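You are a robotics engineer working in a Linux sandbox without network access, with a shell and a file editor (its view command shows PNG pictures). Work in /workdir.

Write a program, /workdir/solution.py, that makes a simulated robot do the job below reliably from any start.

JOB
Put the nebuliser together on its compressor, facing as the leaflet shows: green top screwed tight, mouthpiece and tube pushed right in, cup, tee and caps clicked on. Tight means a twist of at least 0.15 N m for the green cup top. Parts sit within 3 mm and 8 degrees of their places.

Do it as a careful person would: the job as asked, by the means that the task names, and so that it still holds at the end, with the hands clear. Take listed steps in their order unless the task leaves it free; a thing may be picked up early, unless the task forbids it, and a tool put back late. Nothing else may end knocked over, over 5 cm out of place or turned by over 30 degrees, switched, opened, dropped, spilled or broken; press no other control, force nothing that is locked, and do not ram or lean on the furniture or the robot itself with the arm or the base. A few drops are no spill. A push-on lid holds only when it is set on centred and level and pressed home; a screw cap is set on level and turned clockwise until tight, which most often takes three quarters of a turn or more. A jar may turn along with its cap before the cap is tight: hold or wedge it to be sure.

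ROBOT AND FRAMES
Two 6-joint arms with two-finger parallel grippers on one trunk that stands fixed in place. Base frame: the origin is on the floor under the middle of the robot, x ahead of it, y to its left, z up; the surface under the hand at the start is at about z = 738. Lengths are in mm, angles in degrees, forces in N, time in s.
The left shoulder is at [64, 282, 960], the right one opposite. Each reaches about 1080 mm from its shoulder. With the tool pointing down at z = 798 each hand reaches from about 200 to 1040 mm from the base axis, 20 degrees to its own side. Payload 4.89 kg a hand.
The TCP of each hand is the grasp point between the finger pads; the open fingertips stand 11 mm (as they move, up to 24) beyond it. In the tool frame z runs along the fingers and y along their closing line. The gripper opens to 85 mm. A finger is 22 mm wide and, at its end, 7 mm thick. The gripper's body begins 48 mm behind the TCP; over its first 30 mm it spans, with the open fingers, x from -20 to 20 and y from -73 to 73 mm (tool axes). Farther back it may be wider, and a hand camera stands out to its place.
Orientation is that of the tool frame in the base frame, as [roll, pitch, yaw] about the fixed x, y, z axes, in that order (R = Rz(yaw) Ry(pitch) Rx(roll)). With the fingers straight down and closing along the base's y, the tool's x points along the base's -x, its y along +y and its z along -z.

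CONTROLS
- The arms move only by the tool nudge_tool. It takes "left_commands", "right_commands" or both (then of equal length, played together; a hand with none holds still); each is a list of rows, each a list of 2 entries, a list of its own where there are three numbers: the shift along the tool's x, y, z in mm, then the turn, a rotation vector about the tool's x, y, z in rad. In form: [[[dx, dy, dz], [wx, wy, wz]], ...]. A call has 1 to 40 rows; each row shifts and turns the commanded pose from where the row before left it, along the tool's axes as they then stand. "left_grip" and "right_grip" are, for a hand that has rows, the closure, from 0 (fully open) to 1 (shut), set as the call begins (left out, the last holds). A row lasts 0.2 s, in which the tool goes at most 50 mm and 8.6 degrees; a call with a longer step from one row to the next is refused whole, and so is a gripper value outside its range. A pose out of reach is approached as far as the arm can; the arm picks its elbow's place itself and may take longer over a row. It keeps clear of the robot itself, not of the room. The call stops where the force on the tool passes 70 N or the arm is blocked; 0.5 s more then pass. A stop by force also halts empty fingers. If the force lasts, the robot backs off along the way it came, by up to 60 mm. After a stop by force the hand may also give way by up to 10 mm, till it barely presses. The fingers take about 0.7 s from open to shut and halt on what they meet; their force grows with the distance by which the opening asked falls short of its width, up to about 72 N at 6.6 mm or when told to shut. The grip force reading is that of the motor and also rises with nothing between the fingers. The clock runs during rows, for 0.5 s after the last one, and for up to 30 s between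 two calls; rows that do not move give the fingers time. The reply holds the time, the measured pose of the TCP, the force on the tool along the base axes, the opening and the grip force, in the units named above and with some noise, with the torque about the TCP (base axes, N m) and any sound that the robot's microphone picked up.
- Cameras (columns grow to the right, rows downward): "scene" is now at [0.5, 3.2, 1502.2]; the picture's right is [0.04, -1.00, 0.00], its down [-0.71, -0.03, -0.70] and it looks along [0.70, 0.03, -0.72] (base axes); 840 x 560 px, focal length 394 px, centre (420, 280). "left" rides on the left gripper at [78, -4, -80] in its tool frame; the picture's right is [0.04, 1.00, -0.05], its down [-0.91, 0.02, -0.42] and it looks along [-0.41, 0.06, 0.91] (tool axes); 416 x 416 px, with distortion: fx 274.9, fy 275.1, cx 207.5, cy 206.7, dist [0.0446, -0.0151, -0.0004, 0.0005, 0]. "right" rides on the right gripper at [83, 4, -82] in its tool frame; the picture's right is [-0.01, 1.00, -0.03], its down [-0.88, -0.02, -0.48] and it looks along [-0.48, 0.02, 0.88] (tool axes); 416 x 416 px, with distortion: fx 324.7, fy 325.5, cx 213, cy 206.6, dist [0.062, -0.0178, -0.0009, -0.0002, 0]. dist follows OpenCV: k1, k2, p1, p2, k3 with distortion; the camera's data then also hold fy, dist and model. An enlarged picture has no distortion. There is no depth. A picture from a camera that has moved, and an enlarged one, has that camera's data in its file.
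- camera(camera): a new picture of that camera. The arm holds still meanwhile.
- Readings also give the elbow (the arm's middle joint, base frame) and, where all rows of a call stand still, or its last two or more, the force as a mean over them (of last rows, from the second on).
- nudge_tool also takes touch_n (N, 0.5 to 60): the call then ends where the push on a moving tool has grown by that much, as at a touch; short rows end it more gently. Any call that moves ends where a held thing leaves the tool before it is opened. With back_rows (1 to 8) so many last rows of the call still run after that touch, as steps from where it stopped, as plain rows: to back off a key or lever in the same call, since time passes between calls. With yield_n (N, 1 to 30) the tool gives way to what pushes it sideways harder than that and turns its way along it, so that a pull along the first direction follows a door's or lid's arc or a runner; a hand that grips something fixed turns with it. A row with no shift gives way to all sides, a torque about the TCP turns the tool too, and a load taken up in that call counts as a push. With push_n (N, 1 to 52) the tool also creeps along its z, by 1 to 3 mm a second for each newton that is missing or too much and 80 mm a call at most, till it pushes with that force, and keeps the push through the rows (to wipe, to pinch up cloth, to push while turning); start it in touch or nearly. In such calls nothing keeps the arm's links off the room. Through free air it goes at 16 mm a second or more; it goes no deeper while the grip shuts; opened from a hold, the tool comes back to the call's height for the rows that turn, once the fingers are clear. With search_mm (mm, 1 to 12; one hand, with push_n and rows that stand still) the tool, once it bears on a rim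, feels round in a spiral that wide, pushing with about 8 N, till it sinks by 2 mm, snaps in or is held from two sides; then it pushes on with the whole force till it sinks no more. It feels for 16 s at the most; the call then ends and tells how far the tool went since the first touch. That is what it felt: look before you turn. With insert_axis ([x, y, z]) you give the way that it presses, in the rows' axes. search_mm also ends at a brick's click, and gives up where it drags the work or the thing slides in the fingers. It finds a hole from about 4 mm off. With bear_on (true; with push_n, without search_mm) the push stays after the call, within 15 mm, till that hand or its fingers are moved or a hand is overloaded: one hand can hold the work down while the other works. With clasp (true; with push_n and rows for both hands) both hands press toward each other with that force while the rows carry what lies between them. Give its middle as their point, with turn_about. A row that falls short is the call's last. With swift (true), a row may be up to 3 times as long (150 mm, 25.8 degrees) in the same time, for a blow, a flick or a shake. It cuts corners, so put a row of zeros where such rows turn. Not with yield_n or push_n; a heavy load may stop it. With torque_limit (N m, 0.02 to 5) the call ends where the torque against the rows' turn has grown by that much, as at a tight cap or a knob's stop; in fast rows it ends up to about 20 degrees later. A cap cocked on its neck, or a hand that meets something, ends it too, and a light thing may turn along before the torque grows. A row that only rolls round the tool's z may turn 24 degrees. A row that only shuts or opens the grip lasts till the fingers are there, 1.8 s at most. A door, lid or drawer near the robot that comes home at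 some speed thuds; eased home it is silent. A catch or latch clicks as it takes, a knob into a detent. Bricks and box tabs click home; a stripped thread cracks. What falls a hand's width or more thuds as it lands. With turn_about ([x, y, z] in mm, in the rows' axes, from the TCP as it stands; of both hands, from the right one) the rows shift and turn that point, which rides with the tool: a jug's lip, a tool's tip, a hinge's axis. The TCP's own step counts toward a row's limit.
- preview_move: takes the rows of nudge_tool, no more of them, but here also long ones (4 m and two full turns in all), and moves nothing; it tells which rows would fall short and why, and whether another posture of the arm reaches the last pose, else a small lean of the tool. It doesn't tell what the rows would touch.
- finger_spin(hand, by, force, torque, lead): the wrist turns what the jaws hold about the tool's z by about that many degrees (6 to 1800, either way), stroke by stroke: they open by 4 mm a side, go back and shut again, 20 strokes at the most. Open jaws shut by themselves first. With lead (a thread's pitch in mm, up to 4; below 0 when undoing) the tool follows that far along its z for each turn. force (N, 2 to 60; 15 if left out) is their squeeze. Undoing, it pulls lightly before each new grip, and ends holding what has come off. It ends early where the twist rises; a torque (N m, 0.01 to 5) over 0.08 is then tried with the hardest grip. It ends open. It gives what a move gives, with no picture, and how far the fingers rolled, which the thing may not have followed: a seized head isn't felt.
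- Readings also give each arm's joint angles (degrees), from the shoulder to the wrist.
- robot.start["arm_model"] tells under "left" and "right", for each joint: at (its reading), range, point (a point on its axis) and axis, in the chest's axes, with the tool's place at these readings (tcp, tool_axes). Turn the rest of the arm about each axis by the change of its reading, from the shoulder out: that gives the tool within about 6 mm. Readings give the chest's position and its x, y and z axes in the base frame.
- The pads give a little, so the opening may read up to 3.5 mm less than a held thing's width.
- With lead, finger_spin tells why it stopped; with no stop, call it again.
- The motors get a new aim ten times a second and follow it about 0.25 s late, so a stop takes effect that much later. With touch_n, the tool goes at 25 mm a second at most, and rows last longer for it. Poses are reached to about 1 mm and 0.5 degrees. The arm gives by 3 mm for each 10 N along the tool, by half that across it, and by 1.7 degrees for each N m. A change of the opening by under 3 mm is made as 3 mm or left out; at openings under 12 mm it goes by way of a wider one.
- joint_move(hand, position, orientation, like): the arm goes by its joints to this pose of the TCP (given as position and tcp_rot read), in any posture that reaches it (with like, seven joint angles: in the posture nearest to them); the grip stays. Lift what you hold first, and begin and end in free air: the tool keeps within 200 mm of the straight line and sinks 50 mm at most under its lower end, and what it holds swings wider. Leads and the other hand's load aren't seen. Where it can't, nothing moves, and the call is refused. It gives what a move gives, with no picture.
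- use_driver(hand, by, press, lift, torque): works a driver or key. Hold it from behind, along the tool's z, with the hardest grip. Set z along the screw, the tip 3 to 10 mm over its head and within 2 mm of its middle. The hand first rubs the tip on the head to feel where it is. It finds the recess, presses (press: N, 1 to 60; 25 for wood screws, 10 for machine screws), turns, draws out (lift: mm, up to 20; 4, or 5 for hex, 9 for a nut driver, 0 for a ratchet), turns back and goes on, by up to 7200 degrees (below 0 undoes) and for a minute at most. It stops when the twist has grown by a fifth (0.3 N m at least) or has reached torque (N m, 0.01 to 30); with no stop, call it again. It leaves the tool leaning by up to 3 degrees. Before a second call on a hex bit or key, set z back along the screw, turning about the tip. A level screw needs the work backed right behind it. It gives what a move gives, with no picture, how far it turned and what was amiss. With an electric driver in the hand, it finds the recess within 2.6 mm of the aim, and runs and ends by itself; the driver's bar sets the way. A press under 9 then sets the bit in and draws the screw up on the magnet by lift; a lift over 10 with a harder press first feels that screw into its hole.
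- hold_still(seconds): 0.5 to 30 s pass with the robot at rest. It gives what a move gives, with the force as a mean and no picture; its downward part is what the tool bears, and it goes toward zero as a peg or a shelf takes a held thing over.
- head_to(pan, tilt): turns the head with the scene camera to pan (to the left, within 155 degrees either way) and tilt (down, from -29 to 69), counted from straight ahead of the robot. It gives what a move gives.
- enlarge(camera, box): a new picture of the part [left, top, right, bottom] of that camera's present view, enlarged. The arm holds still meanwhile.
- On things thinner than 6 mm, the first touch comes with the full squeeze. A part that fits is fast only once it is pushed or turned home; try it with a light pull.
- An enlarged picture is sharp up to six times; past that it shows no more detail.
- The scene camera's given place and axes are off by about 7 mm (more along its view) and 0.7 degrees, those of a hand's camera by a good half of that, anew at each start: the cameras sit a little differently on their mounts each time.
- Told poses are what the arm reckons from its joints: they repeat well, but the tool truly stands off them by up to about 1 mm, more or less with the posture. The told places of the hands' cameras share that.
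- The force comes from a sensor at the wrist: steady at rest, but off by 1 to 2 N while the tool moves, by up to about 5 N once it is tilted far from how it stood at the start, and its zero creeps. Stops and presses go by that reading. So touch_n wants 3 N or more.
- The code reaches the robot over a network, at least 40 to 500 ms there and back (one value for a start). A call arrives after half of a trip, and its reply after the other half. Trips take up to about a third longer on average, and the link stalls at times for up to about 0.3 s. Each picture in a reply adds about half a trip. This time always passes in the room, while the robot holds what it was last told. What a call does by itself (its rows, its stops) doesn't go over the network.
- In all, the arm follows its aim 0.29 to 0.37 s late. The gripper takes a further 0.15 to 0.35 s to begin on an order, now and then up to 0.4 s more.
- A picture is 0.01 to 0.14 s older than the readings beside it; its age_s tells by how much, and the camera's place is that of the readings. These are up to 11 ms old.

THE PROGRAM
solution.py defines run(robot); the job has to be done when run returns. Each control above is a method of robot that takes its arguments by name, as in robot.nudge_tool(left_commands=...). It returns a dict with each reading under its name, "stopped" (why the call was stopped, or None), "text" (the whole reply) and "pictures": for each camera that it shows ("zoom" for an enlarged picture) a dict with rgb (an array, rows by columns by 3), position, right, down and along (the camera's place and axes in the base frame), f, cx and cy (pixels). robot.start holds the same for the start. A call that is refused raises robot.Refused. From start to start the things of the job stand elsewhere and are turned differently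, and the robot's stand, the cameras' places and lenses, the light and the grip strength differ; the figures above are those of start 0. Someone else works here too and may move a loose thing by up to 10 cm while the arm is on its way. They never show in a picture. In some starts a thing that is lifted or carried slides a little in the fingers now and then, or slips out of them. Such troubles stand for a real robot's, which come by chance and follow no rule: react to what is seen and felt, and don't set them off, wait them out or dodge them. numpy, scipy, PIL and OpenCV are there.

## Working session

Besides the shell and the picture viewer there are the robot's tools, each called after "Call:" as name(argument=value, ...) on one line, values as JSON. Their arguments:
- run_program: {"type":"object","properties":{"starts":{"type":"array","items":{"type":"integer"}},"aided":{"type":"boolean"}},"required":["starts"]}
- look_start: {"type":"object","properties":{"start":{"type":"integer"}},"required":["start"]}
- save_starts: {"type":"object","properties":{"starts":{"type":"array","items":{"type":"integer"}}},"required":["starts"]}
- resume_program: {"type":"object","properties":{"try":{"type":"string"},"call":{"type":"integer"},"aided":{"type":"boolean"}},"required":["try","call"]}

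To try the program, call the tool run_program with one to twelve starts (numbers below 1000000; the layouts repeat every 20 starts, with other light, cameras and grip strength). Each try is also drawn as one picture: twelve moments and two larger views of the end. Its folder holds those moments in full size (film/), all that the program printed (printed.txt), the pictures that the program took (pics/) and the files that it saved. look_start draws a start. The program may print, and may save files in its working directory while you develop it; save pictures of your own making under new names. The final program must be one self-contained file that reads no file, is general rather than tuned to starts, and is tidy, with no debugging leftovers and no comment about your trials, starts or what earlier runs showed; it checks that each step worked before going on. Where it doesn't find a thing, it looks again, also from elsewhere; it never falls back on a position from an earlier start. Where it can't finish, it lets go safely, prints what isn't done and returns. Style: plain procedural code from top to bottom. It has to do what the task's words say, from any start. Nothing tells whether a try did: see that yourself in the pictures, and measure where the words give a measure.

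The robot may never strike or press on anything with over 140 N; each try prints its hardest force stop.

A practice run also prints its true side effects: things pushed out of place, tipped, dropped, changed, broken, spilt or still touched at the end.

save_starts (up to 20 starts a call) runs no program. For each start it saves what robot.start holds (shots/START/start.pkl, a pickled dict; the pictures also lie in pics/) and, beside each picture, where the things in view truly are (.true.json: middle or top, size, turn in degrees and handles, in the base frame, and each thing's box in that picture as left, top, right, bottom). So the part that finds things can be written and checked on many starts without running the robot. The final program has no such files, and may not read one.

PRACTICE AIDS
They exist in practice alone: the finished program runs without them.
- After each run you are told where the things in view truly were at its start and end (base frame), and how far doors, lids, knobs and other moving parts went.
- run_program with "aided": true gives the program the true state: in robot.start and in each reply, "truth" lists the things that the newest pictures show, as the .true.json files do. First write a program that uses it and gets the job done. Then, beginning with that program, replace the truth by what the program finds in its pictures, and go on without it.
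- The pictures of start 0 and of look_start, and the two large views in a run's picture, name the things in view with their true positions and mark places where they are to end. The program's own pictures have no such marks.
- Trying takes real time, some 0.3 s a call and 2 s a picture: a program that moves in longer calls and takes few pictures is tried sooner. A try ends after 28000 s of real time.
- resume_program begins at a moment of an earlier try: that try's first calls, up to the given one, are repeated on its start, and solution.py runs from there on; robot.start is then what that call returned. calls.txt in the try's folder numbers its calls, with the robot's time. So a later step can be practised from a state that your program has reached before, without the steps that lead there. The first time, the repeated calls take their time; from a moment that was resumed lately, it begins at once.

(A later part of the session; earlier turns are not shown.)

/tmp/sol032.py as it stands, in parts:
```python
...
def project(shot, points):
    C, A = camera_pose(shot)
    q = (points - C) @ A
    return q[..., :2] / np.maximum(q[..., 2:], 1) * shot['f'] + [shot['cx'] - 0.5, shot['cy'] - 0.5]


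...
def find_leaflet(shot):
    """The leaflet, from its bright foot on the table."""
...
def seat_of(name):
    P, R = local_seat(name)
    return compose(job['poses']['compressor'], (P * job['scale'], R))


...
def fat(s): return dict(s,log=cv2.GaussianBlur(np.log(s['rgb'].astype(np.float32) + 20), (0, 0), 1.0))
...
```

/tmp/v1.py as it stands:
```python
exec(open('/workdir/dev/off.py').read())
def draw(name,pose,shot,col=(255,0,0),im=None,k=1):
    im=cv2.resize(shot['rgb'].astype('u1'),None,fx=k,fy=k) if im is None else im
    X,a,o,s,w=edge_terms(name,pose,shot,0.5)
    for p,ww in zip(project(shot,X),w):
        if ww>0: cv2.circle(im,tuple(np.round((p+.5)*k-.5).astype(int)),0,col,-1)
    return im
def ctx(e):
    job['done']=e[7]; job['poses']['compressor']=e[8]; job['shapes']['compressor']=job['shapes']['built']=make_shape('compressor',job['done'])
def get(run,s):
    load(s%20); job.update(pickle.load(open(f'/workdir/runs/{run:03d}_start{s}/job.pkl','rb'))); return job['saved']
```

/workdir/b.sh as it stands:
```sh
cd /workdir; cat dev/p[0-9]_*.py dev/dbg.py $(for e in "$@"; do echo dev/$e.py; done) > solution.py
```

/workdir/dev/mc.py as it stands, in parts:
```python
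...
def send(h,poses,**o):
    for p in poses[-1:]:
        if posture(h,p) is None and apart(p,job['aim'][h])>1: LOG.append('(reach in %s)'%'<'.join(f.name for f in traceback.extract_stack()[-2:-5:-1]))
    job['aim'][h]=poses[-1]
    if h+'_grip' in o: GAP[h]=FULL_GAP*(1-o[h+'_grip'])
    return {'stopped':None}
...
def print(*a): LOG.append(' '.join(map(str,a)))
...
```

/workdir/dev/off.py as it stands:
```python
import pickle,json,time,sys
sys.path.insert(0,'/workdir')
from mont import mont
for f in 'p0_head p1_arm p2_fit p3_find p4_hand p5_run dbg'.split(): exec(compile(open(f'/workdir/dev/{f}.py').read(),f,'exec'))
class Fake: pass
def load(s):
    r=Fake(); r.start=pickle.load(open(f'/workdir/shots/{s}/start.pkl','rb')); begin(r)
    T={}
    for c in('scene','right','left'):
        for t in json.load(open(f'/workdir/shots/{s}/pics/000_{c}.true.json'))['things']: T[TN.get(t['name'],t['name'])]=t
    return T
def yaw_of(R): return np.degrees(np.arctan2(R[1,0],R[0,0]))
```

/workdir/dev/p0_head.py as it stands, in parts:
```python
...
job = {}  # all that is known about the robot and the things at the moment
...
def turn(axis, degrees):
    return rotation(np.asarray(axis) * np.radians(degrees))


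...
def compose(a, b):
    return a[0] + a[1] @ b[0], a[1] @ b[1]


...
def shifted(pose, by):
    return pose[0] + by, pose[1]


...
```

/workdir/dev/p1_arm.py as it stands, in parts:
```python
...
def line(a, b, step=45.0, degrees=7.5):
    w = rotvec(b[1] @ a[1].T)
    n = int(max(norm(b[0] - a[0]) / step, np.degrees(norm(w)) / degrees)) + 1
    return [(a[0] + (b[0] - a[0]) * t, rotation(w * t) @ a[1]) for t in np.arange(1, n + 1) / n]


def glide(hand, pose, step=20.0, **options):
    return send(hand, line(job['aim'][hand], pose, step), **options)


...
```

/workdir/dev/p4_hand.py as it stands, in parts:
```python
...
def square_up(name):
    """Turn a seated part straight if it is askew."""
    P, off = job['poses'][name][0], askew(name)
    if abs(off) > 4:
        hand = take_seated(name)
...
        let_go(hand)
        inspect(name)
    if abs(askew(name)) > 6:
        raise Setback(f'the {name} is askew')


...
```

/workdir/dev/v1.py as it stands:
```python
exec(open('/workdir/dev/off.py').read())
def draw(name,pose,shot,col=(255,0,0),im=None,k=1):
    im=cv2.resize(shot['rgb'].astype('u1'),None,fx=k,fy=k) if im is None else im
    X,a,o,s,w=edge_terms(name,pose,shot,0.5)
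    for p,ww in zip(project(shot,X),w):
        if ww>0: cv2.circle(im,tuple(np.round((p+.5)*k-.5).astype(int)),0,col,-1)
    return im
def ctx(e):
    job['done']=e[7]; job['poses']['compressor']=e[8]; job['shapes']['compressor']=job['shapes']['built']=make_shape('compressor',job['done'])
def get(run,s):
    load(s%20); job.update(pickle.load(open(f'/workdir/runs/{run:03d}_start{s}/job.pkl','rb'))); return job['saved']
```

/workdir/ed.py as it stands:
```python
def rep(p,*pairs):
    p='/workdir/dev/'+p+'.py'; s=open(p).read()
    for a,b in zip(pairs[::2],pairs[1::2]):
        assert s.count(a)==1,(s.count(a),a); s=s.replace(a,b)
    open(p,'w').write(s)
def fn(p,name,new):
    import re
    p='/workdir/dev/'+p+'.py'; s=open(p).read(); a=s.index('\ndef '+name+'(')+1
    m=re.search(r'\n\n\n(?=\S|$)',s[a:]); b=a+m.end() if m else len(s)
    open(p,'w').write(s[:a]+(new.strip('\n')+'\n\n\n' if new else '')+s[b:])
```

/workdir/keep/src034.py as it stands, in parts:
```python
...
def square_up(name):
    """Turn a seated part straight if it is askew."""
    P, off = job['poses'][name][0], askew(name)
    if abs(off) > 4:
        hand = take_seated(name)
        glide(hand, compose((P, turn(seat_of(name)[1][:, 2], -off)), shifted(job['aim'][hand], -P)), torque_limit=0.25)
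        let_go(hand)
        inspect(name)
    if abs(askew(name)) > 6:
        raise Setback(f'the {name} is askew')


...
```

```bash
cd /workdir; cat > /tmp/e.py <<'E'
exec(open('/workdir/ed.py').read())
rep('p4_hand',"""        glide(hand, compose((P, turn(seat_of(name)[1][:, 2], -off)), shifted(job['aim'][hand], -P)), torque_limit=0.25)
""","""        straight = compose((P, turn(seat_of(name)[1][:, 2], -off)), shifted(job['aim'][hand], -P))
        send(hand, line(job['aim'][hand], straight, degrees=1), torque_limit=0.25)
""")
E
python /tmp/e.py; sh b.sh
cat > /tmp/v37.py <<'E'
exec(open('/workdir/dev/v1.py').read())
import glob
for run,st in [(34,256),(34,5016),(33,236),(28,216)]:
    S=get(run,st); m,A,h,_=job['room']['leaflet']; print(st,'model foot',(m-A[:,2]*158).round(),round(yaw_of(A)),end=' | ')
    for e in [e for e in S if e[0] in('scene','wide')][:5]:
        job['room'].pop('leaflet',None); find_leaflet(fat(e[1]))
        if 'leaflet' in job['room']: m,A,h,_=job['room']['leaflet']; print(e[0],(m-A[:,2]*158)[:2].round(),round(yaw_of(A)),end='; ')
    print()
fs=sorted(glob.glob('/workdir/runs/035_start256/film/*.png'))
ims=[]
for f in fs:
    im=cv2.imread(f)[60:300,300:620].copy(); cv2.putText(im,f.split('_')[-1],(2,14),0,.5,(0,0,255),1); ims.append(im)
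cv2.imwrite('/tmp/v37.png',np.vstack([np.hstack(ims[i:i+4]) for i in range(0,12,4)]))
E
python /tmp/v37.py
```

```text
256 model foot [878. -98. 740.] -3 | scene [892. -68.] -3; scene [892. -68.] -3; wide [878. -98.] -3; wide [898. -76.] -8; scene [912. -70.] -8; 
5016 model foot [878. -90. 740.] -3 | scene [890. -64.] -3; scene [890. -64.] -3; wide [878. -90.] -3; wide [898. -88.] -8; 
236 model foot [880. -64. 740.] -3 | scene [890. -78.] -3; scene [890. -80.] -3; wide [880. -64.] -3; wide [884. -94.] -2; scene [896. -60.] -2; 
216 model foot [878. -94. 740.] -3 | scene [896. -72.] -3; scene [896. -70.] -3; wide [878. -94.] -3; wide [888. -98.] -5; 
```

View /tmp/v37.png

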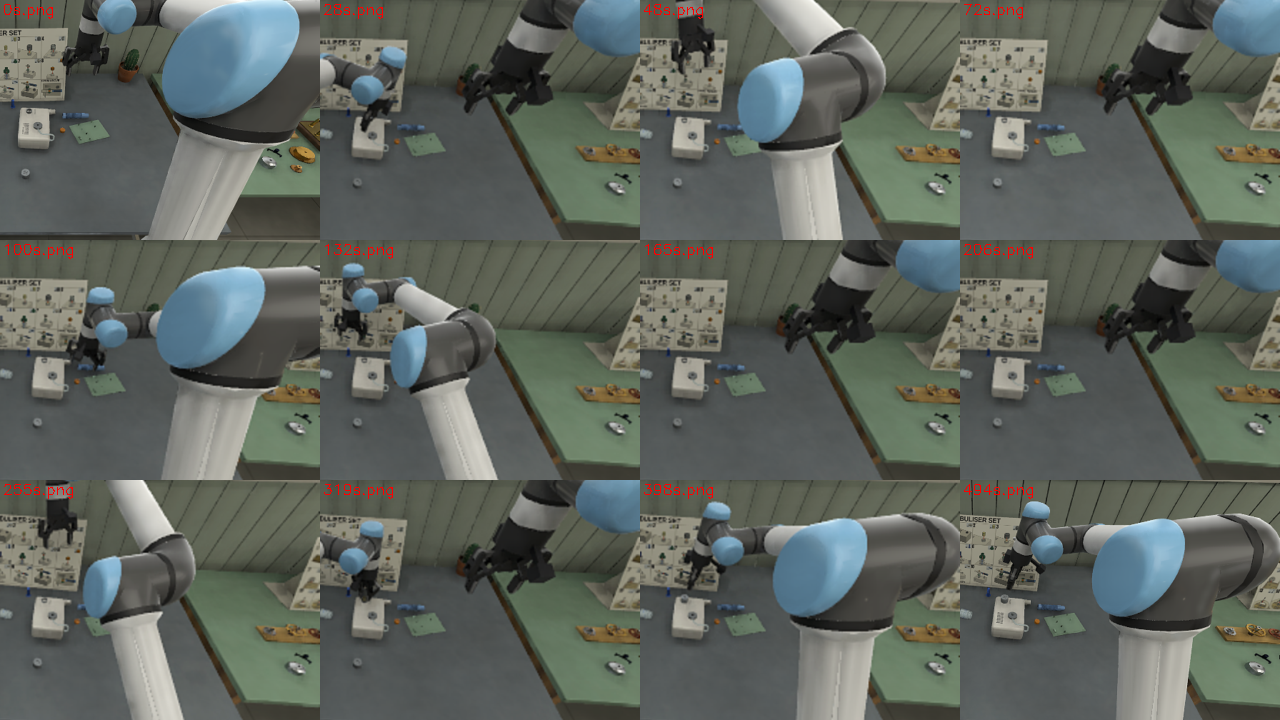

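```bash
cd /workdir; cat > /tmp/v38.py <<'E'
exec(open('/workdir/dev/v1.py').read())
import glob
ims=[]
for run,st in [(34,256),(34,70001),(34,810015),(34,5006)]:
    S=get(run,st); m,A,h,_=job['room']['leaflet']
    f=sorted(glob.glob(f'/workdir/runs/{run:03d}_start{st}/pics/*scene.png'))[1]
    d=json.load(open(f[:-3]+'json'))
    sc=[e[1] for e in S if e[0]=='scene'][1]
    sh=dict(sc,f=sc['f']/4,cx=sc['cx']/4+105,cy=sc['cy']/4+165)
    im=cv2.resize(cv2.imread(f),None,fx=3,fy=3,interpolation=cv2.INTER_CUBIC)
    X=np.array([m+A@[0,y*210,z*162] for y,z in((1,1),(1,-1),(-1,-1),(-1,1))])
    p=(project(sh,X)+.5)*3; cv2.polylines(im,[p.round().astype(np.int32)],True,(0,0,255),1)
    c=p.mean(0).astype(int); ims.append(im[c[1]-220:c[1]+220,c[0]-300:c[0]+300]); print(st,f,X.round().tolist(),job['table'])
cv2.imwrite('/tmp/v37.png',np.vstack([np.hstack(ims[:2]),np.hstack(ims[2:])]))
print([t for t in json.load(open('/workdir/shots/1/pics/000_scene.true.json'))['things'] if 'leaflet' in t['name']])
E
python /tmp/v38.py
```

```text
256 /workdir/runs/034_start256/pics/009_scene.png [[1072.0, 102.0, 1002.0], [886.0, 112.0, 737.0], [864.0, -308.0, 737.0], [1050.0, -317.0, 1002.0]] 741.4581368166655
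70001 /workdir/runs/034_start70001/pics/009_scene.png [[1002.0, 133.0, 1011.0], [817.0, 140.0, 746.0], [802.0, -280.0, 746.0], [988.0, -286.0, 1011.0]] 750.4886542123356
810015 /workdir/runs/034_start810015/pics/008_scene.png [[1020.0, 354.0, 1009.0], [834.0, 364.0, 744.0], [812.0, -56.0, 744.0], [998.0, -65.0, 1009.0]] 748.4161427250516
5006 /workdir/runs/034_start5006/pics/009_scene.png [[1121.0, 26.0, 1009.0], [935.0, 26.0, 744.0], [935.0, -394.0, 744.0], [1121.0, -394.0, 1009.0]] 747.9523458162894
[]
```

View /tmp/v37.png

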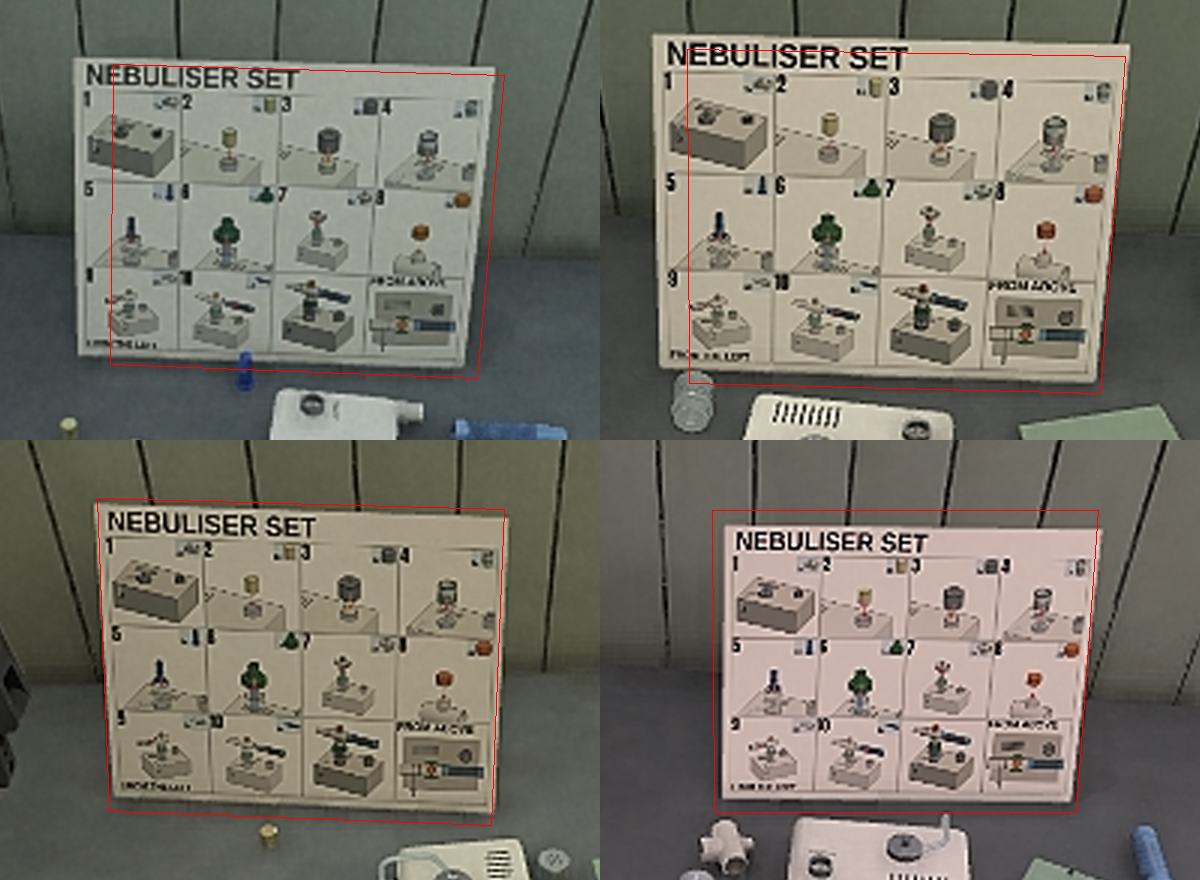

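```bash
cd /workdir && wc -l dev/p*.py && grep -n "leaflet\|LEAF" dev/p[0-9]_*.py
```

```text
  188 dev/p0_head.py
  339 dev/p1_arm.py
  264 dev/p2_fit.py
  386 dev/p3_find.py
  503 dev/p4_hand.py
  101 dev/p5_run.py
 1781 total
dev/p0_head.py:1:"""Put the nebuliser together on its compressor, in the leaflet's order.
dev/p3_find.py:86:def find_leaflet(shot):
dev/p3_find.py:87:    """The leaflet, from its bright foot on the table."""
dev/p3_find.py:93:        job['room']['leaflet'] = block(P + R @ [2, 0, 158], R, [4, 210, 162])
dev/p3_find.py:97:    """The table, which is bluer than all round it, the walls beside it, the potted plant and the leaflet."""
dev/p3_find.py:110:    job['room'].pop('leaflet', None)
dev/p3_find.py:114:    find_leaflet(shot)
dev/p3_find.py:125:    if 'leaflet' in job['room']:
dev/p3_find.py:126:        middle, axes, half, _ = job['room']['leaflet']
dev/p4_hand.py:381:    """How far a seated part is turned about its axis from facing as the leaflet shows."""
dev/p5_run.py:31:        if 'leaflet' in job['room']:
dev/p5_run.py:32:            middle, axes, half, _ = job['room']['leaflet']
dev/p5_run.py:33:            find_leaflet(wide_view(middle - axes[:, 2] * half[2] - EX * 40))
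```

```bash
cd /workdir && cat /tmp/v37.py; echo ------; cat /tmp/v38.py; echo -----; cat dev/v1.py; cat b.sh; cat lg.sh
```

```text
exec(open('/workdir/dev/v1.py').read())
import glob
for run,st in [(34,256),(34,5016),(33,236),(28,216)]:
    S=get(run,st); m,A,h,_=job['room']['leaflet']; print(st,'model foot',(m-A[:,2]*158).round(),round(yaw_of(A)),end=' | ')
    for e in [e for e in S if e[0] in('scene','wide')][:5]:
        job['room'].pop('leaflet',None); find_leaflet(fat(e[1]))
        if 'leaflet' in job['room']: m,A,h,_=job['room']['leaflet']; print(e[0],(m-A[:,2]*158)[:2].round(),round(yaw_of(A)),end='; ')
    print()
fs=sorted(glob.glob('/workdir/runs/035_start256/film/*.png'))
ims=[]
for f in fs:
    im=cv2.imread(f)[60:300,300:620].copy(); cv2.putText(im,f.split('_')[-1],(2,14),0,.5,(0,0,255),1); ims.append(im)
cv2.imwrite('/tmp/v37.png',np.vstack([np.hstack(ims[i:i+4]) for i in range(0,12,4)]))
------
exec(open('/workdir/dev/v1.py').read())
import glob
ims=[]
for run,st in [(34,256),(34,70001),(34,810015),(34,5006)]:
    S=get(run,st); m,A,h,_=job['room']['leaflet']
    f=sorted(glob.glob(f'/workdir/runs/{run:03d}_start{st}/pics/*scene.png'))[1]
    d=json.load(open(f[:-3]+'json'))
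    sc=[e[1] for e in S if e[0]=='scene'][1]
    sh=dict(sc,f=sc['f']/4,cx=sc['cx']/4+105,cy=sc['cy']/4+165)
    im=cv2.resize(cv2.imread(f),None,fx=3,fy=3,interpolation=cv2.INTER_CUBIC)
    X=np.array([m+A@[0,y*210,z*162] for y,z in((1,1),(1,-1),(-1,-1),(-1,1))])
    p=(project(sh,X)+.5)*3; cv2.polylines(im,[p.round().astype(np.int32)],True,(0,0,255),1)
    c=p.mean(0).astype(int); ims.append(im[c[1]-220:c[1]+220,c[0]-300:c[0]+300]); print(st,f,X.round().tolist(),job['table'])
cv2.imwrite('/tmp/v37.png',np.vstack([np.hstack(ims[:2]),np.hstack(ims[2:])]))
print([t for t in json.load(open('/workdir/shots/1/pics/000_scene.true.json'))['things'] if 'leaflet' in t['name']])
-----
exec(open('/workdir/dev/off.py').read())
def draw(name,pose,shot,col=(255,0,0),im=None,k=1):
    im=cv2.resize(shot['rgb'].astype('u1'),None,fx=k,fy=k) if im is None else im
    X,a,o,s,w=edge_terms(name,pose,shot,0.5)
    for p,ww in zip(project(shot,X),w):
        if ww>0: cv2.circle(im,tuple(np.round((p+.5)*k-.5).astype(int)),0,col,-1)
    return im
def ctx(e):
    job['done']=e[7]; job['poses']['compressor']=e[8]; job['shapes']['compressor']=job['shapes']['built']=make_shape('compressor',job['done'])
def get(run,s):
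    load(s%20); job.update(pickle.load(open(f'/workdir/runs/{run:03d}_start{s}/job.pkl','rb'))); return job['saved']
cd /workdir; cat dev/p[0-9]_*.py dev/dbg.py $(for e in "$@"; do echo dev/$e.py; done) > solution.py
# lg.sh run start from-part [to-part]
f=runs/$1_start$2/log.txt
sed -n "/${3:+DONE }${3:-.}/,/DONE ${4:-zzz}/p" $f | grep -v -E '   rec|has_slid|      push|fit take|   roll' | cut -c1-170 | awk '/follow_comp/{n++; if($NF>b){b=$NF;l=$0}; if(n==3){print l;n=0;b=0};next}{print}'
```

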